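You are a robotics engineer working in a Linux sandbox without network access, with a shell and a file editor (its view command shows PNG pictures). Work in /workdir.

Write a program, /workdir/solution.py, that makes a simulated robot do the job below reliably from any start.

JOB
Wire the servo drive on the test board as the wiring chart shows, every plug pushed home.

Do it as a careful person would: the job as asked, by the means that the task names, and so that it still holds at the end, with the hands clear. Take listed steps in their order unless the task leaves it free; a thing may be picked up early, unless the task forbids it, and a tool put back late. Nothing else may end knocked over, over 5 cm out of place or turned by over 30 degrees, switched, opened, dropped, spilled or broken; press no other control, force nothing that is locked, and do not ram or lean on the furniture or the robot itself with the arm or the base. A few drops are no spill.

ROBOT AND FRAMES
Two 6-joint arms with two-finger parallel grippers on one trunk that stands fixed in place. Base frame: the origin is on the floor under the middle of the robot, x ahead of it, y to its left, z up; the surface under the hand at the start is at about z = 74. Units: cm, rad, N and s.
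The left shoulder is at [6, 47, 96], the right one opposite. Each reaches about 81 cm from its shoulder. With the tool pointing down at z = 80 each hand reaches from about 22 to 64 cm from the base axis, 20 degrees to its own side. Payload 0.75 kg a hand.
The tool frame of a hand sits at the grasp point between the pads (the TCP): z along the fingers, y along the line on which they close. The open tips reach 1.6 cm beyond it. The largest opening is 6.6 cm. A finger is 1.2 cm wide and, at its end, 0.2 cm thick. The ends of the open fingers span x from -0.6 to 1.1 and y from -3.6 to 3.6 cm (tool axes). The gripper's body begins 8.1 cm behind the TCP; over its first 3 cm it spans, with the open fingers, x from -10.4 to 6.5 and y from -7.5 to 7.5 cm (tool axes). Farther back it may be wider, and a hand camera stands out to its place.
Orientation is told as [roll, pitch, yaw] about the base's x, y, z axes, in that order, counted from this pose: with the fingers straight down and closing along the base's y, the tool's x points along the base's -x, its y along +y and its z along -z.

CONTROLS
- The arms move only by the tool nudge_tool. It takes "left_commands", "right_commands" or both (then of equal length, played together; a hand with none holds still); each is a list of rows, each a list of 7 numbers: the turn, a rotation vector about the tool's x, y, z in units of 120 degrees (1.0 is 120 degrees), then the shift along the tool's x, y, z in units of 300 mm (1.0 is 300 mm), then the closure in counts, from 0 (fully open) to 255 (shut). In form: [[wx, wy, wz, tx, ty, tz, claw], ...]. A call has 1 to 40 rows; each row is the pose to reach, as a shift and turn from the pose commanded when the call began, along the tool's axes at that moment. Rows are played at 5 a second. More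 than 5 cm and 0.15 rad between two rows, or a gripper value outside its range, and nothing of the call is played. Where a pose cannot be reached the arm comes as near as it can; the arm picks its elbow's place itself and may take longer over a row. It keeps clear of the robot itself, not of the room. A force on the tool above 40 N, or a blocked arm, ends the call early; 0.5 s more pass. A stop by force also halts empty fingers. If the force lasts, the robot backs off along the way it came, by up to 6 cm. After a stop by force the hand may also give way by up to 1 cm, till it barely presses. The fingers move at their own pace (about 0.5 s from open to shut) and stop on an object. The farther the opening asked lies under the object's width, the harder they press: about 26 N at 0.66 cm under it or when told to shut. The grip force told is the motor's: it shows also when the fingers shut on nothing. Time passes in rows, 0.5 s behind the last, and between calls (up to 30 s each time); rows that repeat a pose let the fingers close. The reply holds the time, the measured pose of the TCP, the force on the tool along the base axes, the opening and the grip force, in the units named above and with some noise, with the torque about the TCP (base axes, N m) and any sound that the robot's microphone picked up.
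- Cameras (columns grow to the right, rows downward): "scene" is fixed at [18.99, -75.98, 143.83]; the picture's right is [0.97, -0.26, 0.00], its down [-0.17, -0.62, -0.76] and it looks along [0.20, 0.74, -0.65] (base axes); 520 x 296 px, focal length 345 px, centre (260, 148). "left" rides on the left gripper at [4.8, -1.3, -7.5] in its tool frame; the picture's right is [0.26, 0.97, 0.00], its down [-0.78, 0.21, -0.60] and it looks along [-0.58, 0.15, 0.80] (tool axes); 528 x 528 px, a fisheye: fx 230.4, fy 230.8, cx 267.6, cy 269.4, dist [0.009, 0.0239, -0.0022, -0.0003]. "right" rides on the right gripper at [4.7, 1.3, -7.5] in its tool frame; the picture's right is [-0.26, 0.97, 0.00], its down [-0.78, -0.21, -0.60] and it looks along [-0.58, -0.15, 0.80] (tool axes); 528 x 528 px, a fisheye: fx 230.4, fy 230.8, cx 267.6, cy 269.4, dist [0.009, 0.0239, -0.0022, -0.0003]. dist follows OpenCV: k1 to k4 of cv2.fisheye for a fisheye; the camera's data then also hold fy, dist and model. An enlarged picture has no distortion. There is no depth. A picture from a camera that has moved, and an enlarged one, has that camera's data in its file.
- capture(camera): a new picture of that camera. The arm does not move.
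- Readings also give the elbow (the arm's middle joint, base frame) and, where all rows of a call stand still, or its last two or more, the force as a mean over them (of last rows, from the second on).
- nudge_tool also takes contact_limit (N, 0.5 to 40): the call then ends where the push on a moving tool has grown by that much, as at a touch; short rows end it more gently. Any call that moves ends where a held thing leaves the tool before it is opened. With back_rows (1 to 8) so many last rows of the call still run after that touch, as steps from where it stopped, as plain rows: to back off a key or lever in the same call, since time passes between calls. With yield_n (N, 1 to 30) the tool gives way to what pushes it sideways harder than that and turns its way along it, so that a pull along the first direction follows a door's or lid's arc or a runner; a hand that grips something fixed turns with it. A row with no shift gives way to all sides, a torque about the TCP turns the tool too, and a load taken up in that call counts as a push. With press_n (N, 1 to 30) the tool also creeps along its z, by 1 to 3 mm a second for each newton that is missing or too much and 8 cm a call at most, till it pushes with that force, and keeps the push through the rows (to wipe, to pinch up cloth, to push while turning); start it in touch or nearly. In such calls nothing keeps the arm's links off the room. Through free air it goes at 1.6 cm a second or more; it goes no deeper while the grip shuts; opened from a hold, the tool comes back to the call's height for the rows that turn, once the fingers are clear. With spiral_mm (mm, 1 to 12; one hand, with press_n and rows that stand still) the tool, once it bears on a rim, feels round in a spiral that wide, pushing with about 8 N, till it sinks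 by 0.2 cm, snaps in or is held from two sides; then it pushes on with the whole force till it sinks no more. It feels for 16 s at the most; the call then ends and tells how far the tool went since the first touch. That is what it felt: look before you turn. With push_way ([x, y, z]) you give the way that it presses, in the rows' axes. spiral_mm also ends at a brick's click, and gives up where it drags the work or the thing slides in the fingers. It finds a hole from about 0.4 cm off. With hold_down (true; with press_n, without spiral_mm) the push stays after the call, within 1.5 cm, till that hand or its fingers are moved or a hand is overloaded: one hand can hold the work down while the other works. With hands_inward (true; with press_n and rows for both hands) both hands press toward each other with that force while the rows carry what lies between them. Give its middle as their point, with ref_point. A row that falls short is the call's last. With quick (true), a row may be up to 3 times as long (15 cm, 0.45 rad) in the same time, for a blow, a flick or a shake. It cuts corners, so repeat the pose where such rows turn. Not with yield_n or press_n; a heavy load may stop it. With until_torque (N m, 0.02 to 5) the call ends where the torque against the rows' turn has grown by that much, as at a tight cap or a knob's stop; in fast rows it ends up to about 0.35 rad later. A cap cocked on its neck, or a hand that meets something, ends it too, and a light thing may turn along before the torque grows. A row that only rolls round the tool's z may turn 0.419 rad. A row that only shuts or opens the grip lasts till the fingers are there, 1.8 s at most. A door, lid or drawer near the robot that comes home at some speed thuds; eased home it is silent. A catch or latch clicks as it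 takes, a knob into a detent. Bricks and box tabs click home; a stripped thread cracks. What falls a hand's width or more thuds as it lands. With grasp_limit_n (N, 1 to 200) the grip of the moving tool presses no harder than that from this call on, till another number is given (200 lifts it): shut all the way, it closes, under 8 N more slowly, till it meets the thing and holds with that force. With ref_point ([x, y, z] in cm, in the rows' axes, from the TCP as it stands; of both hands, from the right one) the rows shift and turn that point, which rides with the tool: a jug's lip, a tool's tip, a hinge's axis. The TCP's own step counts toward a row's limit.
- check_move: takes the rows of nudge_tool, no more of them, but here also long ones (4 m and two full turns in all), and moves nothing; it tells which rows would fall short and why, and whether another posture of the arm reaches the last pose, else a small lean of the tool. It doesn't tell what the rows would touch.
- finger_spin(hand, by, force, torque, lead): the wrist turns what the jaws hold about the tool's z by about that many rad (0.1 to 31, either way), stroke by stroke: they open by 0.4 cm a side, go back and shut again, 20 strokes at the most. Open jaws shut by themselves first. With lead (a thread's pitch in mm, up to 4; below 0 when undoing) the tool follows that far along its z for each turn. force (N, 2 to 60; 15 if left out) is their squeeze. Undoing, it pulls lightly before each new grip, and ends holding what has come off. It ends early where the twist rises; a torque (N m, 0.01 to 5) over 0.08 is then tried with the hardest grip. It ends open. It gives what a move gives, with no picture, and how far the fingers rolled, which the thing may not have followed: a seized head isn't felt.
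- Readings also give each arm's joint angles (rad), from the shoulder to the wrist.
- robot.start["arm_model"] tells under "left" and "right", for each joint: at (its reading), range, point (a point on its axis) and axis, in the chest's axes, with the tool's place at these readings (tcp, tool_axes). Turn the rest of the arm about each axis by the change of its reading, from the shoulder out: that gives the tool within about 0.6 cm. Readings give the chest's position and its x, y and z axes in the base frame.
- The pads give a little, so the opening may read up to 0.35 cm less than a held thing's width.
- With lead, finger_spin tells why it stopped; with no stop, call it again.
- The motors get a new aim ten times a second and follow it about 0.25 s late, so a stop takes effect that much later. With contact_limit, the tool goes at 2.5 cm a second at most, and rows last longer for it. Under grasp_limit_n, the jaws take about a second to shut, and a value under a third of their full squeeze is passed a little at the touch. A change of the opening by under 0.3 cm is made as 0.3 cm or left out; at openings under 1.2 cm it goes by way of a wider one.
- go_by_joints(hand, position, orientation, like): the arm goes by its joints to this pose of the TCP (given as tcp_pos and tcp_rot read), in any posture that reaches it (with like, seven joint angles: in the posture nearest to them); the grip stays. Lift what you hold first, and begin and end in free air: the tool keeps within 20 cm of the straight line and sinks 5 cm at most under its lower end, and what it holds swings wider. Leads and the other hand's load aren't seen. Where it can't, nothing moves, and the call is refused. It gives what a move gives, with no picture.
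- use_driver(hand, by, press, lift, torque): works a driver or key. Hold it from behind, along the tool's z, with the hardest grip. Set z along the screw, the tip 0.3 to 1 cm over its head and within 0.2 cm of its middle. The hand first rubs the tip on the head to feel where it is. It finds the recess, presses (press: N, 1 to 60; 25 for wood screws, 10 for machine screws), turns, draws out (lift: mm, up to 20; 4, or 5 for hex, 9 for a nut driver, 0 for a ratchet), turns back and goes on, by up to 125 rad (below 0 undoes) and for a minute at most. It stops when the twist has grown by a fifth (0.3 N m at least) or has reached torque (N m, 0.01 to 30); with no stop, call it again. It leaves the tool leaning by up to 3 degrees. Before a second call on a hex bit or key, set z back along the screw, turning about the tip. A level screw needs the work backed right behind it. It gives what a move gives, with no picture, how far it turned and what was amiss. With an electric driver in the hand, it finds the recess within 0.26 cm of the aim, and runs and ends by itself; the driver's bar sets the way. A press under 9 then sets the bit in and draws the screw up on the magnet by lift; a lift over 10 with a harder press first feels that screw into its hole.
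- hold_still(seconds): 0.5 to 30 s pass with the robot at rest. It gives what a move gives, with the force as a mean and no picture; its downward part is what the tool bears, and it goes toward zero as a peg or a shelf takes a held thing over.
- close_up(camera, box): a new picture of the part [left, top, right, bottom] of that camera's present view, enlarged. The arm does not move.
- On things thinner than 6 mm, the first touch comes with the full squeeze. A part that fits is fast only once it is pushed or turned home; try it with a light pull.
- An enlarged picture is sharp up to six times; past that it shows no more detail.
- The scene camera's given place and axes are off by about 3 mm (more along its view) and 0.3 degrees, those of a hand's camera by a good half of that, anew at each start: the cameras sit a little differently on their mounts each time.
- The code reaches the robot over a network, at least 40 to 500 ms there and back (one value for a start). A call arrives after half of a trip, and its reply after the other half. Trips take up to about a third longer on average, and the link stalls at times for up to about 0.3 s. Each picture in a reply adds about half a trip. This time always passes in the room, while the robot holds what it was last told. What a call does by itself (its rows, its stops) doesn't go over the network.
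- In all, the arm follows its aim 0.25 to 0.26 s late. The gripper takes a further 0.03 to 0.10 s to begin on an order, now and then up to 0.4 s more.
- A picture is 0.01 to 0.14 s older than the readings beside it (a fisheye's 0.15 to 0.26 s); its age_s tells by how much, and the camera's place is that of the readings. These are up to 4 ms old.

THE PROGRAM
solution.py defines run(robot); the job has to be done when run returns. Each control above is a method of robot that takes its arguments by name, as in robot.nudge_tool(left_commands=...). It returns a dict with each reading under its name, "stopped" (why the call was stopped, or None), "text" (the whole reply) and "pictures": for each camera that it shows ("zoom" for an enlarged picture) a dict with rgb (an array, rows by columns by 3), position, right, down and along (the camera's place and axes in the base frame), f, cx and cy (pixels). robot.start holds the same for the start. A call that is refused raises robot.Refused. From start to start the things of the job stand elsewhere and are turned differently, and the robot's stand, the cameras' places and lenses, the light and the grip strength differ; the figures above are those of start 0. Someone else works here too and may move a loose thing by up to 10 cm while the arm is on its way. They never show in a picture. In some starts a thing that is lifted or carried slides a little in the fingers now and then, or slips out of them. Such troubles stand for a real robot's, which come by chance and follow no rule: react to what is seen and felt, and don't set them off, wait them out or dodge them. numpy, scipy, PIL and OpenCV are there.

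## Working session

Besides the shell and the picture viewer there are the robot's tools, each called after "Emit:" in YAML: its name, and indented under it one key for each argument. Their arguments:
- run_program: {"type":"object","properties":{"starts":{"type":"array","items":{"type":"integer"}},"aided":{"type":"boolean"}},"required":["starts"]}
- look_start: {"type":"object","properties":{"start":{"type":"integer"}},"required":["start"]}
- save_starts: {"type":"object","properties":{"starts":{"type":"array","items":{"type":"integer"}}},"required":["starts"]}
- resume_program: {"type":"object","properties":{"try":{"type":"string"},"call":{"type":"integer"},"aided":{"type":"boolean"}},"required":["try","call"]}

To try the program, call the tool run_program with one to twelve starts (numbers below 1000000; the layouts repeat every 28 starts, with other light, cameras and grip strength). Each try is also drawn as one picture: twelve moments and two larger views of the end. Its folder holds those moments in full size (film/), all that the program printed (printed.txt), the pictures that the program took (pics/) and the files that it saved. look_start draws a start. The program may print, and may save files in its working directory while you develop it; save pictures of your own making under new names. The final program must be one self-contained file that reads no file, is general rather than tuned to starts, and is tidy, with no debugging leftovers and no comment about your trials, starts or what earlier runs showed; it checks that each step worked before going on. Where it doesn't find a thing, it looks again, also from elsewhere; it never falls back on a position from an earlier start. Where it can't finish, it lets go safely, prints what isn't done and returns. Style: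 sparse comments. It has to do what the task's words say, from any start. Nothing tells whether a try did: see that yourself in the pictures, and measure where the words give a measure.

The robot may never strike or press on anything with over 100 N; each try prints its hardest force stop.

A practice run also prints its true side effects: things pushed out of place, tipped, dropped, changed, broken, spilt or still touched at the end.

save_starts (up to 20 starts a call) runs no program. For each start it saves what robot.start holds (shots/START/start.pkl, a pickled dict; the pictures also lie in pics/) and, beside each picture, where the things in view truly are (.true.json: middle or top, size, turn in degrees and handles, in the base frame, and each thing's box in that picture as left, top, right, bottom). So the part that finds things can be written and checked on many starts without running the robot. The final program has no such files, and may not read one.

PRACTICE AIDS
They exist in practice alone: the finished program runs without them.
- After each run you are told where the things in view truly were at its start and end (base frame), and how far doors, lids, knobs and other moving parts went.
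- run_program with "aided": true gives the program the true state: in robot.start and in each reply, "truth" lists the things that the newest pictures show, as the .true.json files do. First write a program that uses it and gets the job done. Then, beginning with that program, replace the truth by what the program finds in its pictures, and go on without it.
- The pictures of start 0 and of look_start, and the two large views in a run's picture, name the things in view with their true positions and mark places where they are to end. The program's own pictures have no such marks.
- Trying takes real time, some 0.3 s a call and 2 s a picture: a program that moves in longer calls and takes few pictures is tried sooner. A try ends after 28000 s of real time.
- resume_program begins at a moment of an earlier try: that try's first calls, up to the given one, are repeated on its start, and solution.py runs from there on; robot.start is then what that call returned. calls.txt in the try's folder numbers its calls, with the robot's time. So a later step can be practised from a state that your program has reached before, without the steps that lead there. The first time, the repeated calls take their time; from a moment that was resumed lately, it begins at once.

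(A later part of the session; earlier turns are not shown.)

```bash
cd /workdir && cat src/g_job.py
```

```text
# ---------------------------------------------------------------- the job

# Sideways and upward offsets (cm) with which a socket is tried, one after the other.
FEELERS = [(0, 0), (0, 0), (0, 0.2), (0, -0.2), (0.2, 0), (-0.2, 0)]
# Sideways and upward forces (N) that go round while a plug is pushed home.
ROCKING = np.array([(0, 0, 0), *((0, 6 * np.sin(a), 10 * np.cos(a)) for a in np.arange(9) * np.pi / 4), (0, 0, 0)])


class Job:
    def __init__(self, robot):
        self.robot, self.cal = robot, Calibration()
        self.arms = [Arm(robot, hand, self.cal) for hand in SIDE]
        self.arms[0].partner, self.arms[1].partner = self.arms[::-1]
        self.planner = Planner(self.cal)
        self.leads = self.planner.leads
        self.setbacks = {}
        self.carried = None

    def view_from(self, arm, x, base_y, z, yaw=0.0, lean=0.0):
        T = tool_pose(self.planner.spot(x, base_y * arm.side, z), yaw * arm.side, lean)
        arm.travel(T, HIGH, settle=2)
        view = arm.look()
        self.cal.observe(view)
        return view

    def park(self, arm):
        return self.view_from(arm, -8, 35, 20)

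    def prepare(self):
        """Calibrates both arms on the socket labels and reads the chart."""
        for arm in self.arms:
            start = self.robot.start
            shift = seat_shift(View(start["pictures"][arm.hand], arm.hand, None), read_pose(start, arm.hand))
            say('seat', shift)  #DEV
            if shift is not None:
                self.cal.set_seat(arm.hand, shift)
            arm.jump(inverse(self.cal.board()) @ tool_pose([30, 35 * arm.side, 98], 0, 0.3))
        colours = None
        for arm in self.arms:
            for place in ([31, 8, 94], [28, 14, 96], [33, 2, 92], [30, 20, 94]):
                arm.move(inverse(self.cal.board()) @ tool_pose(np.multiply(place, [1, arm.side, 1]), 0, 0.9), settle=2)
                if self.cal.acquire(arm.look()):
                    break
            else:
                raise Trouble("the board was not found")
            views = [arm.last] + [self.view_from(arm, *pose) for pose in (
                (-14, 5, 10, 0, 0.8), (-12, 10, 7, 0, 0.45), (-15, 18, 9, 0.8, 0.45), (-13, 18, 9, -0.9, 0.45))]
            for view in views:
                colours = colours or read_chart(view)
            for base_y in (14, 22, 8, 28, 2) * 2:
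                colours = colours or read_chart(self.view_from(arm, -14, base_y, 14, 0, 1.0))
            self.park(arm)
        if not colours:
            raise Trouble("the chart could not be read")
        say(self.cal.x[:4], '\n', self.cal.x[4:16], '\n', self.cal.x[16:])  #DEV
        self.leads += [Lead(word, colour) for word, colour in colours.items()]

    def survey(self):
        views = []
        for arm in self.arms:
            views += [self.view_from(arm, -8, 12, 20), self.park(arm)]
        return Survey(views, self.leads)

    def choose(self, survey):
        """The plug to handle next: lead, its pose, its socket, arm, grip and, for a relay, where to lay it."""
        options = []
        loose = [(lead, P) for lead, found in survey.plugs.items() for _, P in found]
        for lead, found in survey.plugs.items():
            for score, P in found:
                others = [Q for _, Q in found if Q is not P]
                leftmost = P[1, 3] > others[0][1, 3] if others else P[1, 0] > 0
                y = lead.free()[0 if leftmost else -1]
                places = [Q[:2, 3] for other, Q in loose if other is not lead]
                blocked = sum(qx > -10 and abs(qy - y) < 6 for qx, qy in places)
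                covered = sum(qx > -19 and lead.sockets[1] - 3 < qy < lead.sockets[0] + 3 for qx, qy in places)
                cost = (3 * blocked + 0.4 * covered + 10 * survey.clutter(lead, P) - 0.1 * P[0, 3] - 1.5 * len(lead.home)
                        + 8 * max(0.6 - score, 0) + 2.5 * self.setbacks.get(y, 0) - 3 * (self.carried == y))
                options.append((cost, lead, P, y))
                say(f'  {lead.colour} {score:.2f}', P[:2, 3], round(bearing(P), 2), y, f'cost {cost:.1f} clutter {survey.clutter(lead, P):.2f}')  #DEV
        plans = []
        for cost, lead, P, y in sorted(options, key=lambda option: option[0]):
            if plans and cost > min(plan[0] for plan in plans):
                break
            grips = [(arm, self.planner.direct(arm, lead, P, y)) for arm in self.arms]
            grips = [(arm, grip) for arm, grip in grips if grip]
            if grips:
                plans.append((cost, lead, P, y, *min(grips, key=lambda choice: choice[1].cost()), None))
            elif relay := self.planner.relay(self.arms, lead, P, y, survey.room):
                plans.append((cost + 2, lead, P, y, *relay))
        return min(plans, key=lambda plan: plan[0])[1:] if plans else None

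    def best_grip(self, arm, view, lead, P, grip, y):
        """Shifts the grip along the plug to where no other lead lies under the fingers."""
        others = np.max([view.maps[colour] for colour in COLOURS if colour != lead.colour], axis=0)
        beside = lead.width / 2 + np.array([0.25, 0.5, 0.75])
        choices = []
        for along in (-0.55, -0.1, -1.0, 0.35):
            choice = grip.changed(along=along)
            if self.planner.can_take(arm, lead, P, choice) and (y is None or self.planner.can_plug(arm, lead, y, choice)):
                xs = along + np.linspace(-0.7, 0.7, 8)
                points = np.r_[patch(xs, np.r_[beside, -beside]) - 0.3 * EZ, patch(xs, [-0.3, 0, 0.3]) + 0.8 * EZ]
                seen, _ = view.sample(apply(P, points)[None], others)
                choices.append((ramp(seen, 0.35, 0.7).mean() + 0.03 * abs(along + 0.5), choice))
        say('along', [(c.along, round(float(s), 2)) for s, c in choices])  #DEV
        if not choices:
            raise Trouble("the plug is out of reach")
        return min(choices, key=lambda choice: choice[0])[1]

    def pick(self, arm, lead, P, grip, y):
        """Takes the plug that lies near P and lifts it; returns its frame on the tool."""
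        arm.claw = claw_for(lead.width + grip.play)
        for _ in range(3):
            arm.travel(shifted(grip.on(lead, P), 5 * EZ), HIGH, settle=2)
            view = arm.look()
            self.cal.observe(view)
            Q, agreement = fit_plug(view, lead, P, [0.5, 0.5, 0.1, 0, 0.03, 0.2], 0.7)
            score = plug_scores(view, lead, Q[None])[0]
            moved = step_between(P, Q)
            say('close', moved, round(agreement, 2), round(score, 2))  #DEV
            note(word=lead.word, P=inverse(view.T) @ Q, txt=f'{agreement:.2f} {score:.2f}')  #DEV
            if score + 0.5 * agreement < 0.55:
                raise Trouble("the plug is not where it was seen")
            P = lead.lying(Q[0, 3], Q[1, 3], bearing(Q))
            if np.abs(moved[:2]).max() < 0.8 and abs(moved[5]) < 0.2:
                break
        grip = self.best_grip(arm, view, lead, P, grip, y)
        T = grip.on(lead, P)
        arm.move(shifted(T, 2.5 * EZ), T, shift=1.5)
        say('down', step_between(T, arm.pose()), 'dz', round(arm.pose()[2, 3] - T[2, 3], 2), arm.force(), arm.reply['stopped'])  #DEV
        if arm.reply["stopped"] or arm.pose()[2, 3] - T[2, 3] > 0.9:
            raise Trouble("the fingers came down on something")
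        arm.grip(0)
        say('grip', arm.width(), arm.reply['stopped'])  #DEV
        if abs(arm.width() - (lead.width - 0.12)) > 0.22:
            raise Trouble("the fingers did not close on the plug alone")
        held = inverse(grip.offset(lead))
        held[[0, 2], 3] = apply(inverse(arm.pose()), Q[:3, 3])[[0, 2]]
        back = shifted(T, 1.5 * EZ - 2.5 * P[:3, 0])
        if not self.planner.fits(arm, back, lead.width):
            back = shifted(T, 1.5 * EZ)
        arm.move(shifted(T, 0.7 * EZ), back, shifted(back, 5 * EZ), settle=0)
        self.check_hold(arm, lead)
        return held

    def check_hold(self, arm, lead):
        if arm.reply["stopped"] or arm.width() < lead.width - 0.45:
            raise Trouble("the plug has slipped out")

    def in_hand(self, arm, lead, held):
        """Measures where the plug sits in the fingers, against the labels where they show."""
        wide = arm.look()
        marks = self.cal.observe(wide)
        tool = arm.pose()
        view = arm.look(wide.project(apply(tool @ held, 0.3 * EX)), 68)
        view.T = wide.T @ inverse(wide.read) @ view.read
        P, agreement = fit_plug(view, lead, tool @ held, [0.4, 0.06, 0.3, 0.03 * lead.flat, 0.1, 0.03], 0.5, lead.flat)
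        say('in hand', step_between(tool @ held, P), round(agreement, 2), len(marks), arm.width())  #DEV
        note(word=lead.word, P=inverse(view.T) @ P, txt=f'{agreement:.2f}', board=P)  #DEV
        nose = stepped(P, [NOSE - 0.25 * lead.flat, 0, 0, 0, -0.025, 0])
        return inverse(tool) @ stepped(nose, [-NOSE, 0, 0, 0, 0, 0])

    def lay_down(self, arm, lead, held, Q):
        T = shifted(Q @ inverse(held), 0.15 * EZ)
        arm.travel(shifted(T, 3 * EZ), HIGH - 2, settle=0)
        self.check_hold(arm, lead)
        arm.move(T, shift=1.5)
        arm.grip(lead.width + 1.3)
        arm.move(shifted(T, 6 * EZ), settle=0)

    def plug_in(self, arm, lead, held, y):
        held = held @ rolled(-(self.planner.roll_for(arm, lead, y, inverse(held)) or 0.0))
        arm.travel(plugged(y, -2.5, 3.0) @ inverse(held), HIGH - 1, settle=0)
        off, hole = np.zeros(3), y * EY
        arm.snapped = False
        for number, feeler in enumerate(FEELERS):
            if number < 2:
                arm.move(plugged(y, -2.5, 1.0) @ inverse(held), plugged(y, -2.0) @ inverse(held), shift=1.0, settle=2)
                self.check_hold(arm, lead)
                held = self.in_hand(arm, lead, held)
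            if self.enter(arm, lead, held, hole + np.r_[0, feeler], off):
                break
            arm.move(shifted(arm.pose(), -2.2 * EX), shift=0.6, settle=0)
            self.check_hold(arm, lead)
            arm.regain_aim()
        else:
            raise Trouble("the plug does not go in")
        for _ in range(3):
            self.seat(arm, lead, held, y)
            here = arm.pose()
            arm.grip(lead.width + 0.8)
            if arm.snapped:
                lead.home.append(y)
                break
            say('NB regrip')  #DEV
            arm.regain_aim()
            T = plugged(y, 0.6) @ inverse(held)
            arm.move(shifted(T, EZ - EX), shifted(T, -0.5 * EX), T, shift=0.7)
            arm.grip(0)
            self.check_hold(arm, lead)
        else:
            arm.grip(lead.width + 0.8)
        arm.move(shifted(here, 2 * EZ - 0.3 * EX), shifted(here, HIGH * EZ - 2 * EX), settle=0)

    def enter(self, arm, lead, held, hole, off):
        """Runs the tip up to the hole and pushes lightly; tells whether it has gone in."""

        def tool(depth, up=0.0):
            return shifted(plugged(hole[1], depth, hole[2] + up) @ inverse(held), off)

        def tip():
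            return apply(arm.pose() @ held, NOSE * EX) - hole

        for _ in range(4):
            arm.move(tool(-2.5, 1.0), tool(-1.5), tool(-0.35), shift=0.7)
            miss = tip() * [0, 1, 1]
            say('  run', tip(), true(arm, lead, hole))  #DEV
            if np.abs(miss).max() < 0.08:
                break
            off -= miss * (1 if np.abs(miss).max() > 0.15 else 0.5)
        arm.move(tool(0.2), shift=0.3)
        say('  in', tip(), true(arm, lead, hole))  #DEV
        for force, least in ((4, -1), (8, 0.08), (12, 0.15), (15, 0.25)):
            stopped = arm.bear(tool(0.3), hole, [force * EX] * 2)
            say(f'  E{force}', tip(), np.round(arm.force()), true(arm, lead, hole), extra(arm) or '')  #DEV
            if stopped or not least < tip()[0] < 0.4:
                break
        say('enter', force, round(tip()[0], 2))  #DEV
        return arm.snapped or tip()[0] > 0.25

    def seat(self, arm, lead, held, y):
        """Pushes ever harder and rocks the plug, so that it cannot jam, till it snaps home."""
        grasp = np.array([-2.5, y, 0])
        for force in (15, 19, 23, 26, 29, 32, 32):
            depth = apply(arm.pose() @ held, NOSE * EX)[0]
            if arm.snapped or depth > TIP + 0.5:
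                break
            T = plugged(y, min(depth, TIP)) @ inverse(held)
            arm.bear(T, grasp, ROCKING + force * EX, rocking=True)
            say(f'  F{force}', apply(arm.pose() @ held, NOSE * EX) - y * EY, (apply(arm.pose() @ held, -0.5 * EX) - y * EY)[1:], np.round(arm.force()), true(arm, lead, y * EY), extra(arm) or '')  #DEV
            used = force  #DEV
        if arm.aim_known:
            arm.bear(arm.pose(), grasp, np.zeros((2, 3)), rocking=True)
        say('push', locals().get('used', 0), round(depth, 2), 'SNAP' * arm.snapped)  #DEV

    def let_go(self, arm, lead):
        """Lays down whatever the hand holds and lifts it clear."""
        here = arm.pose()
        if arm.claw == 255 and arm.width() > 0.2 and here[2, 3] > TABLE + 3:
            T = frame(here[:3, :3], [min(here[0, 3], -11.0), here[1, 3], TABLE + 2.6])
            arm.move(shifted(here, (T[0, 3] - here[0, 3]) * EX), T)
        arm.grip(max(lead.width, arm.width()) + 1.0)
        here = arm.pose()
        arm.move(shifted(here, EZ * max(HIGH - here[2, 3], 2)), settle=0)

    def work(self):
        idle = 0
        for _ in range(45):
            if not any(lead.free() for lead in self.leads) or idle > 2:
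                return
            checkpoint(self)  #DEV
            LEAN[0] = (0.33, 0.6)[_ % 2]  #DEV
            plan = self.choose(self.survey())
            idle = 0 if plan else idle + 1
            if not plan:
                continue
            lead, P, y, arm, grip, Q = plan
            say('PLAN', lead.colour, y, arm.hand, [round(v, 2) for v in vars(grip).values()], 'direct' if Q is None else (Q[:2, 3], round(bearing(Q), 2)))  #DEV
            self.carried = None
            try:
                held = self.pick(arm, lead, P, grip, y if Q is None else None)
                if Q is None:
                    self.plug_in(arm, lead, held, y)
                else:
                    self.lay_down(arm, lead, held, Q)
                    self.carried = y
                    self.setbacks[y] = self.setbacks.get(y, 0) + 0.4
            except (Trouble, self.robot.Refused) as trouble:
                say('TROUBLE', trouble)  #DEV
                self.setbacks[y] = self.setbacks.get(y, 0) + 1
                self.let_go(arm, lead)
            arm.claw = claw_for(3.0)
            if arm is self.arms[1]:
                self.park(arm)


def run(robot):
    job = Job(robot)
    try:
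        job.prepare()
        job.work()
        for arm in job.arms:
            job.park(arm)
    except (Trouble, robot.Refused) as trouble:
        print("Stopped:", trouble)
    for lead in job.leads:
        for y in lead.free():
            print(f"Not done: the {lead.colour} lead is not home in a {lead.word} socket.")
```

```bash
cd /workdir && cat src/c_outline.py src/d_plugs.py src/e_chart.py
```

```text
# ---------------------------------------------------------------- outlines

def hull_points(view, T, corners, count):
    """Points spread along the outline of a convex solid at T (camera frame), and their outward normals in pixels."""
    uv = view.pixels(apply(T, corners))
    ring = cv2.convexHull(uv.astype(np.float32), returnPoints=False)[:, 0]
    return edge_points(view, T, corners[np.r_[ring, ring[0]]], count)


def edge_points(view, T, chain, count):
    uv = view.pixels(apply(T, chain))
    run = np.r_[0, np.cumsum(np.linalg.norm(np.diff(uv, axis=0), axis=1))]
    at = (np.arange(count) + 0.5) / count * run[-1]
    points = np.stack([np.interp(at, run, column) for column in chain.T], -1)
    normals = unit(np.diff(uv, axis=0))[np.searchsorted(run, at) - 1] @ [[0, -1], [1, 0]]
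    return points, normals * np.sign(((view.pixels(apply(T, points)) - uv.mean(0)) * normals).sum())


def find_edges(image, uv, normals, reach, blur):
    """Along each normal: how far out the image falls most steeply, and by how much."""
    step = max(0.5, blur / 2)
    n, pad = int(reach / step) + 1, 6
    t = np.arange(-n - pad, n + pad + 1) * step
    profile = cv2.remap(image, (uv[:, None] + t[:, None] * normals[:, None]).astype(np.float32), None,
                        cv2.INTER_LINEAR, borderMode=cv2.BORDER_REPLICATE)
    s = np.arange(-pad, pad + 1) * step / blur
    kernel = -s * np.exp(-0.5 * s * s)
    fall = cv2.filter2D(profile, -1, (2 * kernel / np.abs(kernel).sum())[None])[:, pad - 1:1 - pad]
    k = 1 + np.argmax(fall[:, 1:-1] * np.exp(-0.4 * (t[pad:-pad] / reach) ** 2), axis=1)
    a, b, c = (fall[np.arange(len(k)), k + d] for d in (-1, 0, 1))
    fine = np.clip(0.5 * (a - c) / np.minimum(a - 2 * b + c, -1e-6), -1, 1)
    return t[k + pad - 1] + fine * step, np.where((b >= a) & (b >= c), b, 0)


def fit_outline(edges_of, spread, reaches):
    """Parameters (zero at the outset) that lay a model's edges on those of the pictures, and the share that agree.

    edges_of(x) lists, for each group of edges: view, image, x -> frame in the camera, points, normals.
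    """
    x, prior = np.zeros(len(spread)), np.diag(1 / np.square(spread))
    for reach in reaches:
        H, g, agree = prior.copy(), prior @ x, []
        for view, image, place, points, normals in edges_of(x):
            uv, J = slopes(lambda y: view.pixels(apply(place(y), points)), x)
            cm = view.f[0] / np.linalg.norm(apply(place(x), points), axis=1).mean()
            width = max(reach * cm, 1.5)
            off, fall = find_edges(image, uv, normals, width, max(0.9, 0.15 * width))
            J = np.einsum("ni,nik->nk", normals, J)
            w = np.clip((fall - 0.12) / 0.25, 0, 1) * view.shows(uv)
            agree.append((w * (np.abs(off) < max(0.07 * cm, 0.9)))[view.shows(uv)])
            w = w / (1 + (off / (0.35 * width)) ** 2) ** 2 / (0.35 * width) ** 2
            H, g = H + J.T @ (J * w[:, None]), g - J.T @ (w * off)
        x = x - np.linalg.solve(H, g)
    agree = np.concatenate(agree)
    return x, agree.sum() / max(len(agree), 20)


def seat_shift(view, tool):
    """How far the camera sits from its given place, from the open fingertips in its picture; None if unclear."""
    fingertip = np.array([[1.28, 4.56, -0.3], [0.99, 3.33, 1.6], [0.1, 3.29, 1.6]])
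    dark = -np.log(grey_of(view) + 15)

    def place(x):
        return inverse(stepped(view.read, np.r_[x, 0, 0, 0])) @ tool

    def edges_of(x):
        return [(view, dark, place, *edge_points(view, place(x), fingertip * [1, side, 1], 24)) for side in (1, -1)]

    x, agreement = fit_outline(edges_of, [0.5] * 3, np.repeat(np.geomspace(0.8, 0.08, 6), 2))
    return x if agreement > 0.5 else None
# ---------------------------------------------------------------- plugs

BODY, TIP = 3.2, 1.0
# Width and height, or the diameter, of each plug's body and of its tip.
SHAPES = {"POWER": ((2.2, 1.5), (1.8, 0.85)), "SENSOR": ((1.6, 1.4), (1.2, 0.65)),
          "PEDAL": ((1.6,), (0.95,)), "KEYS": ((1.6,), (0.95,)), "LAMP": ((1.6,), (0.55,))}
NOSE = BODY / 2 + TIP
COLOURS = ("black", "yellow", "blue", "green", "red")
TABLE_RGB = np.array([125.0, 145.0, 120.0])
TABLE_AREA = grid((-1.0, 38.0, TABLE), -EY, -EX, 162, 51, 0.5)


def prism(size, rear, front, bevel):
    """Corners of a box or cylinder along x, with bevelled edges."""
    if len(size) == 1:
        circle = np.stack([f(np.arange(20) * np.pi / 10) for f in (np.cos, np.sin)], -1)
        ends, middle = circle * (size[0] / 2 - bevel), circle * size[0] / 2
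    else:
        square, half = np.array([[1, 1], [1, -1], [-1, -1], [-1, 1]]), np.array(size) / 2
        ends, middle = square * (half - bevel), np.r_[square * (half - [bevel, 0]), square * (half - [0, bevel])]
    return np.array([(x, *p) for x, ring in ((rear, ends), (rear + bevel, middle), (front - bevel, middle), (front, ends))
                     for p in ring])


BOOT = prism((0.85,), -BODY / 2 - 3, -BODY / 2, 0)


class Lead:
    """A lead with its two sockets. A plug's frame sits in the middle of its body, with x toward the tip."""

    def __init__(self, word, colour):
        self.word, self.colour = word, colour
        size, tip = SHAPES[word]
        self.width, self.height, self.flat = size[0], size[-1], len(size) == 2
        self.body = prism(size, -BODY / 2, BODY / 2, 0.06 * len(size))
        self.tip = prism(tip, BODY / 2, NOSE, 0.03)
        self.sockets = [y for name, y in SOCKETS if name == word]
        self.length = 47.5 if word == "LAMP" else 34.0
        self.home = []

    def free(self):
        return [y for y in self.sockets if y not in self.home]

    def lying(self, x, y, yaw):
        return frame(turn(EZ * yaw), [x, y, TABLE + self.height / 2])


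def plugged(y, depth=TIP, z=0.0):
    """A plug whose tip is that deep in the socket at y."""
    return frame(np.eye(3), [depth - NOSE, y, z])


def rolled(angle):
    return frame(turn(EX * angle), np.zeros(3))


def bearing(P):
    return np.arctan2(P[1, 0], P[0, 0])


def ramp(value, low, high):
    return np.clip((value - low) / (high - low), 0, 1).astype(np.float32)


def table_gains(view):
    """Colour gains that give the table its standard colour; None if too little of it shows."""
    rgb, inside = view.sample(TABLE_AREA)
    seen = rgb[inside & view.past_fingers(TABLE_AREA)].astype(float) + 1
    if len(seen) < 300:
        return None
    return TABLE_RGB / np.median(seen / seen[:, 1:2], axis=0) / np.percentile(seen[:, 1], 60)


def colour_maps(rgb, gains):
    """For each colour, how much every pixel looks like it (0 to 1)."""
    r, g, b = np.moveaxis(cv2.GaussianBlur(rgb * gains.astype(np.float32), (0, 0), 0.6), -1, 0)
    total = r + g + b + 20
    tint = cv2.GaussianBlur((g - (r + b) / 2) / total, (0, 0), 0.8)
    spread = (np.maximum(np.maximum(r, g), b) - np.minimum(np.minimum(r, g), b)) / total
    like = cv2.resize(ramp(np.abs(tint - 0.06), 0.035, 0.02) * ramp(spread, 0.16, 0.12) * ramp(g, 40, 80), (66, 66),
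                      interpolation=cv2.INTER_AREA)
    small = cv2.resize(g, (66, 66), interpolation=cv2.INTER_AREA)
    level = cv2.GaussianBlur(like ** 2 * small, (0, 0), 3) + 0.002 * TABLE_RGB[1]
    light = g / cv2.resize(level / (cv2.GaussianBlur(like ** 2, (0, 0), 3) + 0.002), g.shape[::-1])
    return {"red": ramp((r - np.maximum(g, b)) / total, 0.0, 0.33),
            "yellow": ramp((np.minimum(r, g) - b) / total, 0.03, 0.22) * ramp(light, 0.3, 0.6),
            "green": ramp((g - np.maximum(r, b)) / total, 0.06, 0.21),
            "blue": ramp((b - np.maximum(r, g)) / total, -0.03, 0.2),
            "black": ramp(light, 1.0, 0.72) * ramp(tint, 0.06, 0.02) * ramp(spread, 0.2, 0.1),
            "white": ramp((r - g) / total, -0.04, -0.012) * ramp(light, 0.8, 1.0) * ramp(spread, 0.18, 0.11)}


def fit_plug(view, lead, T, spread, reach, with_tip=False):
    """Refines a plug's pose on the board from its outline; also returns the share of it that agrees."""
    start = inverse(view.T) @ T
    free = np.flatnonzero(spread)

    def place(x):
        step = np.zeros(6)
        step[free] = x
        return stepped(start, step)

    def edges_of(x):
        here = place(x)
        points, normals = hull_points(view, here, lead.body, 64)
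        boot = view.pixels(apply(here, BOOT))
        keep = ~within(view.pixels(apply(here, points)), boot)
        groups = [(view, view.maps[lead.colour], place, points[keep], normals[keep])]
        if with_tip:
            points, normals = hull_points(view, here, lead.tip, 48)
            keep = ~within(view.pixels(apply(here, points)), view.pixels(apply(here, lead.body)))
            if keep.sum() > 3:
                groups.append((view, view.maps["white"], place, points[keep], normals[keep]))
        return groups

    x, agreement = fit_outline(edges_of, np.asarray(spread)[free], np.repeat(np.geomspace(reach, 0.07, 5), 2))
    return view.T @ place(x), agreement


def within(uv, corners):
    outline = cv2.convexHull(corners.astype(np.float32))
    return np.array([cv2.pointPolygonTest(outline, (float(u), float(v)), False) >= 0 for u, v in uv])


def patch(xs, ys):
    return np.array([(x, y, 0.0) for x in xs for y in ys])


def plug_scores(view, lead, poses):
    """How well a plug at each pose explains the colours: on its body and boot, and not round it."""
    half = lead.width / 2

    def mean(image, points):
        uv = view.project(np.einsum("nij,kj->nki", poses[:, :3, :3], points) + poses[:, None, :3, 3])
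        return cv2.remap(image, uv.astype(np.float32), None, cv2.INTER_LINEAR).mean(1)

    own, top = view.maps[lead.colour], 0.35 * EZ
    body = mean(own, patch(np.linspace(-1.3, 1.3, 7), np.array([-1, 0, 1]) * (half - 0.25)))
    boot = mean(own, patch([-2.0, -2.4, -2.9], [0]))
    flanks = mean(own, patch([-1.2, 0, 1.2], [-half - 0.8, half + 0.8]))
    behind = mean(own, patch([-2.6, -3.1], [-0.8, 0.8]))
    tip = patch([2.2, 2.5], [-0.35, 0, 0.35]) + top * lead.flat
    score = body + 0.3 * (boot - 1) - 0.5 * flanks - 0.3 * behind - 0.4 * mean(own, tip)
    if lead.flat:
        score += (0.5 if lead.colour == "black" else 0.2) * (mean(view.maps["white"], tip) - 0.8)
    return score


def find_plugs(view, lead):
    """Plugs of this lead that lie on the table: score and pose, the best first."""
    pitch = 0.2
    area = grid((-0.4, 37.8, TABLE + 0.8), -EY, -EX, 402, 130, pitch)
    own, inside = view.sample(area, view.maps[lead.colour])
    usable = inside & view.past_fingers(area) & (np.linalg.norm(area - view.T[:3, 3], axis=-1) < 1.7 * (view.T[2, 3] - TABLE))
    disc = cv2.getStructuringElement(cv2.MORPH_ELLIPSE, (9, 9)).astype(np.float32)
    thick = cv2.filter2D(np.clip(own, 0, 1) * usable, -1, disc / disc.sum(), borderType=cv2.BORDER_CONSTANT)
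    found = []
    for _ in range(8):
        _, best, _, (u, v) = cv2.minMaxLoc(thick)
        if best < 0.42:
            break
        cv2.circle(thick, (u, v), 13, 0, -1)
        x, y, _ = area[v, u]
        poses = np.array([stepped(lead.lying(x, y, yaw), [along, across, 0, 0, 0, 0])
                          for yaw in np.arange(32) * np.pi / 16
                          for along in np.arange(-1.2, 1.3, 0.3) for across in (-0.3, 0, 0.3)])
        T = poses[np.argmax(plug_scores(view, lead, poses))]
        T, agreement = fit_plug(view, lead, T, [0.4, 0.4, 0.08, 0, 0, 0.2], 0.4)
        score = plug_scores(view, lead, T[None])[0] + 0.5 * (agreement - 0.7)
        ends = apply(T, patch([-2.6, 2.6], [-1, 1]))
        if score > 0.3 and (view.shows(view.project(ends)) & view.past_fingers(ends)).all():
            found.append((score, T))
    return distinct(found)


def distinct(found):
    kept = []
    for score, T in sorted(found, key=lambda item: -item[0]):
        if all(np.linalg.norm(T[:2, 3] - other[:2, 3]) > 1.5 + 1.2 * (score < 0.55) for _, other in kept):
            kept.append((score, T))
    return kept
# ---------------------------------------------------------------- the chart

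INKS = {"black": (0.29, 0.29, 0.3), "yellow": (0.9, 0.76, 0.27), "blue": (0.29, 0.44, 0.76),
        "green": (0.3, 0.62, 0.37), "red": (0.77, 0.26, 0.26)}


def read_chart(view):
    """The colour of the lead in each socket label's row; None if the picture leaves a doubt."""
    rgb, inside = view.sample(grid((31.0, 42.0, 28.0), -EY, -unit(np.array([0.565, 0, 1])), 700, 340, 0.1))
    grey = cv2.cvtColor(rgb, cv2.COLOR_RGB2GRAY).astype(np.float32) * inside
    grey += np.float32(4) * (np.indices(grey.shape).sum(0) % 2)
    columns = []
    for size in np.geomspace(0.8, 1.4, 13):
        words = [cv2.GaussianBlur(cv2.resize(1 - ink, None, fx=size, fy=size), (0, 0), 1.2) for ink in WORDS.values()]
        scores = np.array([cv2.dilate(match(grey[:, :640], word), np.ones((1, 7))) for word in words])
        u = np.argmax(scores.max(1).min(0))
        columns.append((scores[:, :, u].max(1).min(), size, u, scores[:, :, u].argmax(1) + 14 * size))
    for score, size, u, rows in sorted(columns, key=lambda column: -column[0]):
        if score < 0.55 or np.diff(np.sort(rows)).min() < 24 * size:
            continue
        colours = {}
        for word, v in zip(WORDS, rows):
            paper = np.percentile(cv2.getRectSubPix(rgb, (60, 24), (u + 42 * size, v)).reshape(-1, 3), 85, axis=0)
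            ink = cv2.getRectSubPix(rgb, (7, 7), (u + 95 * size, v)).mean((0, 1)) / (paper + 1)
            off = {colour: np.linalg.norm(ink - shade) for colour, shade in INKS.items()}
            if min(off.values()) < 0.3:
                colours[word] = min(off, key=off.get)
        if len(set(colours.values())) == len(WORDS):
            say('chart', round(score, 2), round(size, 2), colours)  #DEV
            return colours
    return None
```

```bash
cd /workdir && cat devlog.py build.py mkstate.py att.py; ls; ls runs | tail -30
```

```text
import pickle,traceback,time
class Logged:
    def __init__(s,robot):
        s.r=robot;s.Refused=robot.Refused;s.start=robot.start;s.log=[];s.n=0;s.t=0;s.add('start',{},robot.start)
    def add(s,name,kw,r):
        e={k:v for k,v in r.items() if k not in('pictures','arm_model')}
        e['pictures']={c:{k:v for k,v in p.items() if k!='rgb'} for c,p in r.get('pictures',{}).items()}
        s.log.append((name,kw,e));s.t=r.get('t',s.t)
    def __getattr__(s,name):
        def f(**kw):
            r=getattr(s.r,name)(**kw);s.n+=1;s.add(name,kw,r);return r
        return f
    def save(s): pickle.dump(s.log,open('log.pkl','wb'))
OUT=open('o.txt','w');LOG=None;POINTS={}
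def say(*a): print(*a,file=OUT,flush=True)
def note(**kw): LOG.log.append(('note',kw,{}))
def extra(a): return [l for l in a.reply['text'].split('\n') if not l.startswith(('left','right','chest','t:','truth','stops so far'))]
def true(a,lead,hole):
    tr=[t for t in a.reply.get('truth') or [] if t['name']==lead.colour+' plug']
    if not tr: return ''
    B=inverse(a.cal.board());t=min(tr,key=lambda t:np.linalg.norm(apply(B,t['centre'])-hole))
    return f"T{apply(B,t['centre'])-hole*[0,1,0]+[2.5,0,0]} {t['yaw']+90-np.degrees(a.cal.x[3]):.0f} {t['tilt']}"
CAP=750
def checkpoint(job):
    if LOG.t>CAP: raise Trouble('time cap')
    a=job.arms[0];a.play([a.aim])
    POINTS[LOG.n]=dict(x=job.cal.x.copy(),P=job.cal.P.copy(),arms=[{k:v for k,v in vars(a).items() if k in('aim','aim_known','goal','farthest','claw','way','gains')} for a in job.arms],
        leads=[(l.word,l.colour,list(l.home)) for l in job.leads],job={k:pickle.loads(pickle.dumps(v)) for k,v in vars(job).items() if k in('setbacks','carried')})
    pickle.dump(POINTS,open('points.pkl','wb'));say(f'== call {LOG.n} t={LOG.t:.0f} cpu={time.process_time():.0f} home {sum(len(l.home) for l in job.leads)}');note(point=POINTS[LOG.n])
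def resume(job):
    st=pickle.loads(base64.b64decode(STATE));job.cal.x,job.cal.P=st['x'],st['P'];vars(job).update(st['job'])
    for a,s in zip(job.arms,st['arms']): vars(a).update(s)
    for w,c,h in st['leads']: job.leads.append(Lead(w,c));job.leads[-1].home=h
np.set_printoptions(precision=2,suppress=True,linewidth=200)
main=run
def run(robot):
    global LOG
    LOG=Logged(robot)
    if 'STATE' in globals(): Job.prepare=resume
    try: main(LOG)
    except Exception: say(traceback.format_exc());raise
    finally: say(f'END t={LOG.t:.0f} calls {LOG.n}');LOG.save()
import sys,glob,re
def core(dev):
    s='\n\n'.join(open(f).read() for f in sorted(glob.glob('src/*.py')))
    s=s.replace('@WORDS@',open('words.txt').read())
    return s if dev else ''.join(l for l in s.splitlines(True) if '#DEV' not in l)
if __name__=='__main__':
    open('S.py','w').write(core(True)+'\ndef say(*a): VERBOSE and print(*a)\ndef note(**k): pass\nVERBOSE=True\n')
    s=core(len(sys.argv)>1)
    for f in sys.argv[1:]: s+='\n\n'+open(f).read()
    open('solution.py','w').write(s)
import sys,base64,pickle
P=pickle.load(open(f'runs/{sys.argv[1]}/points.pkl','rb'))
open('state.py','w').write('STATE=%r\n'%base64.b64encode(pickle.dumps(P[int(sys.argv[2])])))
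import sys,re,glob
for run in [r for a in sys.argv[1:] for r in sorted(glob.glob(f'runs/{a}*' if '_' not in a else f'runs/{a}'),key=lambda r:int(r.split('start')[1]))]:
    print(run);cur='';last='';t=''
    for l in open(run+'/o.txt'):
        if l.startswith('== call'): t=l.split()[2]+'/'+l.split()[3][2:]
        if l.startswith('PLAN'):
            if cur: print(cur)
            cur=t+' '+' '.join(l.split()[1:4]).replace('left','L').replace('right','R')+' '+l.split()[4].strip('[,')+('' if 'direct' in l else ' RELAY')
        if l.startswith('grip'): cur+=' w'+l.split()[1]
        if l.startswith('  F'): last=l
        if l.startswith('enter'): cur+=' e'+':'.join(l.split()[1:3])
        if l.startswith('  F') and 'stopped' in l: cur+=' !'
        if l.startswith('push'): cur+=' '+':'.join(l.split()[1:3])+('SNAP' if 'SNAP' in l else '')
        if l.startswith('TROUBLE'): cur+=' <'+l[8:].replace('the plug ','').replace('the fingers ','')[:22].strip()+'>'
        if l.startswith('NB'): cur+=' {'+l[3:].strip()+'}'
        if l.startswith(('END','Trace')): cur+='\n'+l.strip()
    print(cur)
S.py
att.py
b1.py
b2.py
b3.py
build.py
dev.py
devlog.py
exp.py
exp0.py
f1.py
f2.py
f3.py
fit1.py
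g1.py
g2.py
ih.py
kin.py
lag1.py
lampviews.pkl
lib1.py
mk_tmpl.py
mkstate.py
mont.py
o.txt
obs0.pkl
pics
r12.pkl
r9.pkl
rows15.pkl
runs
sfm.py
shots
simple.py
solution.py
src
start0
startviews.pkl
state.py
t1.py
t2.py
t3.py
t4.py
v
views0.pkl
words.txt
z1.py
z2.py
z3.py
z4.py
z5.py
z6.py
z7.py
z8.py
013_start0
014_start0
015_start0
015_start16
015_start3
015_start8
016_start16
016_start3
017_start13
017_start16
017_start19
017_start3
017_start8
018_start0
018_start1
018_start16
018_start2
018_start3
018_start4
018_start5
018_start6
018_start7
018_start8
019_start0
019_start16
019_start2
019_start3
019_start4
019_start5
019_start8
```

```bash
cd /workdir && grep -n "def push" -A48 runs/018_start0/solution.py; grep -n "def bear" -A16 runs/018_start0/solution.py; grep -n "def plug_in" -A45 runs/018_start0/solution.py
```

```text
1187:    def push(self, arm, lead, held, hole, off):
1188-        """Runs the tip up to the hole and pushes straight in, ever harder; returns the greatest force."""
1189-
1190-        def tool(depth, up=0.0):
1191-            return shifted(plugged(hole[1], depth, hole[2] + up) @ inverse(held), off)
1192-
1193-        def at(x):
1194-            return apply(arm.pose() @ held, x * EX) - hole
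1195-
1196-        for _ in range(4):
1197-            arm.move(tool(-2.5, 1.0), tool(-1.5), tool(-0.35), shift=0.7)
1198-            miss = at(NOSE) * [0, 1, 1]
1199-            say('  run', at(NOSE), true(arm, lead, hole))  #DEV
1200-            if np.abs(miss).max() < 0.08:
1201-                break
1202-            off -= miss * (1 if np.abs(miss).max() > 0.15 else 0.5)
1203-        arm.move(tool(0.2), shift=0.3)
1204-        say('  in', at(NOSE), true(arm, lead, hole))  #DEV
1205-        drift = np.zeros(3)
1206-        for force in range(3, 40, 3):
1207-            stopped = arm.bear(shifted(tool(np.clip(at(NOSE)[0], 0.3, TIP)), drift), hole, force * EX)
1208-            depth = at(NOSE)[0]
1209-            say(f'  F{force}', at(NOSE), at(-0.5)[1:], np.round(arm.force()), true(arm, lead, hole), extra(arm) or '')  #DEV
1210-            if arm.snapped or stopped or depth < (0.1 if force < 15 else 0.35) and force >= 9 or depth > TIP + 0.6:
1211-                break
1212-            if depth > 0.3:
1213-                drift -= 0.6 * at(-0.5) * [0, 1, 1]
1214-        if not stopped:
1215-            arm.bear(tool(min(depth, TIP)), hole, 0 * EX)
1216-        say('push', force, round(depth, 2), 'SNAP' * arm.snapped)  #DEV
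1217-        return force
1218-
1219-    def let_go(self, arm, lead):
1220-        """Lays down whatever the hand holds and lifts it clear."""
1221-        here = arm.pose()
1222-        if arm.claw == 255 and arm.width() > 0.2 and here[2, 3] > TABLE + 3:
1223-            T = frame(here[:3, :3], [min(here[0, 3], -11.0), here[1, 3], TABLE + 2.6])
1224-            arm.move(shifted(here, (T[0, 3] - here[0, 3]) * EX), T)
1225-        arm.grip(max(lead.width, arm.width()) + 1.0)
1226-        here = arm.pose()
1227-        arm.move(shifted(here, EZ * max(HIGH - here[2, 3], 2)), settle=0)
1228-
1229-    def work(self):
1230-        idle = 0
1231-        for _ in range(45):
1232-            if not any(lead.free() for lead in self.leads) or idle > 2:
1233-                return
1234-            checkpoint(self)  #DEV
1235-            plan = self.choose(self.survey())
490:    def bear(self, T, point, force):
491-        """Holds the tool at T while it pushes on that point with that force."""
492-        q, tip = self.cal.joints(self.hand, T), apply(inverse(T), point)
493-        if q is None:
494-            raise Trouble("a pose is out of reach")
495-        self.goal = self.farthest = q
496-        _, J = slopes(lambda angles: apply(forward(self.hand, angles), tip) / 100, q)
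497-        bend = J.T @ self.cal.board()[:3, :3] @ force / STIFFNESS
498-        return self.play([forward(self.hand, q - self.lag(q, self.way) + bend)] * 2)
499-
500-    def route(self, A, B):
501-        """Poses from A to B with the wrist on a straight line, turning the way that the joints allow."""
502-        wrists = [apply(T, -19.97 * EZ) for T in (A, B)]
503-        short = wrap(heading(B) - heading(A))
504-        for swing in (short, short - 2 * np.pi * np.sign(short)):
505-            unturned = frame(turn(-EZ * swing) @ B[:3, :3], B[:3, 3])
506-            n = int(max(2, abs(swing) / 0.1, np.linalg.norm(wrists[1] - wrists[0]) / 2.5))
--
687:def bearing(P):
688-    return np.arctan2(P[1, 0], P[0, 0])
689-
690-
691-def ramp(value, low, high):
692-    return np.clip((value - low) / (high - low), 0, 1).astype(np.float32)
693-
694-
695-def table_gains(view):
696-    """Colour gains that give the table its standard colour; None if too little of it shows."""
697-    rgb, inside = view.sample(TABLE_AREA)
698-    seen = rgb[inside & view.past_fingers(TABLE_AREA)].astype(float) + 1
699-    if len(seen) < 300:
700-        return None
701-    return TABLE_RGB / np.median(seen / seen[:, 1:2], axis=0) / np.percentile(seen[:, 1], 60)
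702-
703-
1164:    def plug_in(self, arm, lead, held, y):
1165-        arm.travel(plugged(y, -2.5, 3.0) @ inverse(held), HIGH - 1, settle=0)
1166-        off, measure = np.zeros(3), True
1167-        arm.snapped = False
1168-        for number, (dy, dz) in enumerate(FEELERS):
1169-            if measure or number == 1:
1170-                arm.move(plugged(y, -2.5, 1.0) @ inverse(held), plugged(y, -2.0) @ inverse(held), shift=1.0, settle=2)
1171-                self.check_hold(arm, lead)
1172-                held = self.in_hand(arm, lead, held)
1173-            force = self.push(arm, lead, held, np.array([0, y + dy, dz]), off)
1174-            if arm.snapped:
1175-                break
1176-            measure = force > 9
1177-            arm.move(shifted(arm.pose(), -2.2 * EX), shift=0.6, settle=0)
1178-            self.check_hold(arm, lead)
1179-            arm.regain_aim()
1180-        else:
1181-            raise Trouble("the plug does not go in")
1182-        lead.home.append(y)
1183-        here = arm.pose()
1184-        arm.grip(lead.width + 0.8)
1185-        arm.move(shifted(here, 2 * EZ - 0.3 * EX), shifted(here, HIGH * EZ - 2 * EX), settle=0)
1186-
1187-    def push(self, arm, lead, held, hole, off):
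1188-        """Runs the tip up to the hole and pushes straight in, ever harder; returns the greatest force."""
1189-
1190-        def tool(depth, up=0.0):
1191-            return shifted(plugged(hole[1], depth, hole[2] + up) @ inverse(held), off)
1192-
1193-        def at(x):
1194-            return apply(arm.pose() @ held, x * EX) - hole
1195-
1196-        for _ in range(4):
1197-            arm.move(tool(-2.5, 1.0), tool(-1.5), tool(-0.35), shift=0.7)
1198-            miss = at(NOSE) * [0, 1, 1]
1199-            say('  run', at(NOSE), true(arm, lead, hole))  #DEV
1200-            if np.abs(miss).max() < 0.08:
1201-                break
1202-            off -= miss * (1 if np.abs(miss).max() > 0.15 else 0.5)
1203-        arm.move(tool(0.2), shift=0.3)
1204-        say('  in', at(NOSE), true(arm, lead, hole))  #DEV
1205-        drift = np.zeros(3)
1206-        for force in range(3, 40, 3):
1207-            stopped = arm.bear(shifted(tool(np.clip(at(NOSE)[0], 0.3, TIP)), drift), hole, force * EX)
1208-            depth = at(NOSE)[0]
1209-            say(f'  F{force}', at(NOSE), at(-0.5)[1:], np.round(arm.force()), true(arm, lead, hole), extra(arm) or '')  #DEV
```

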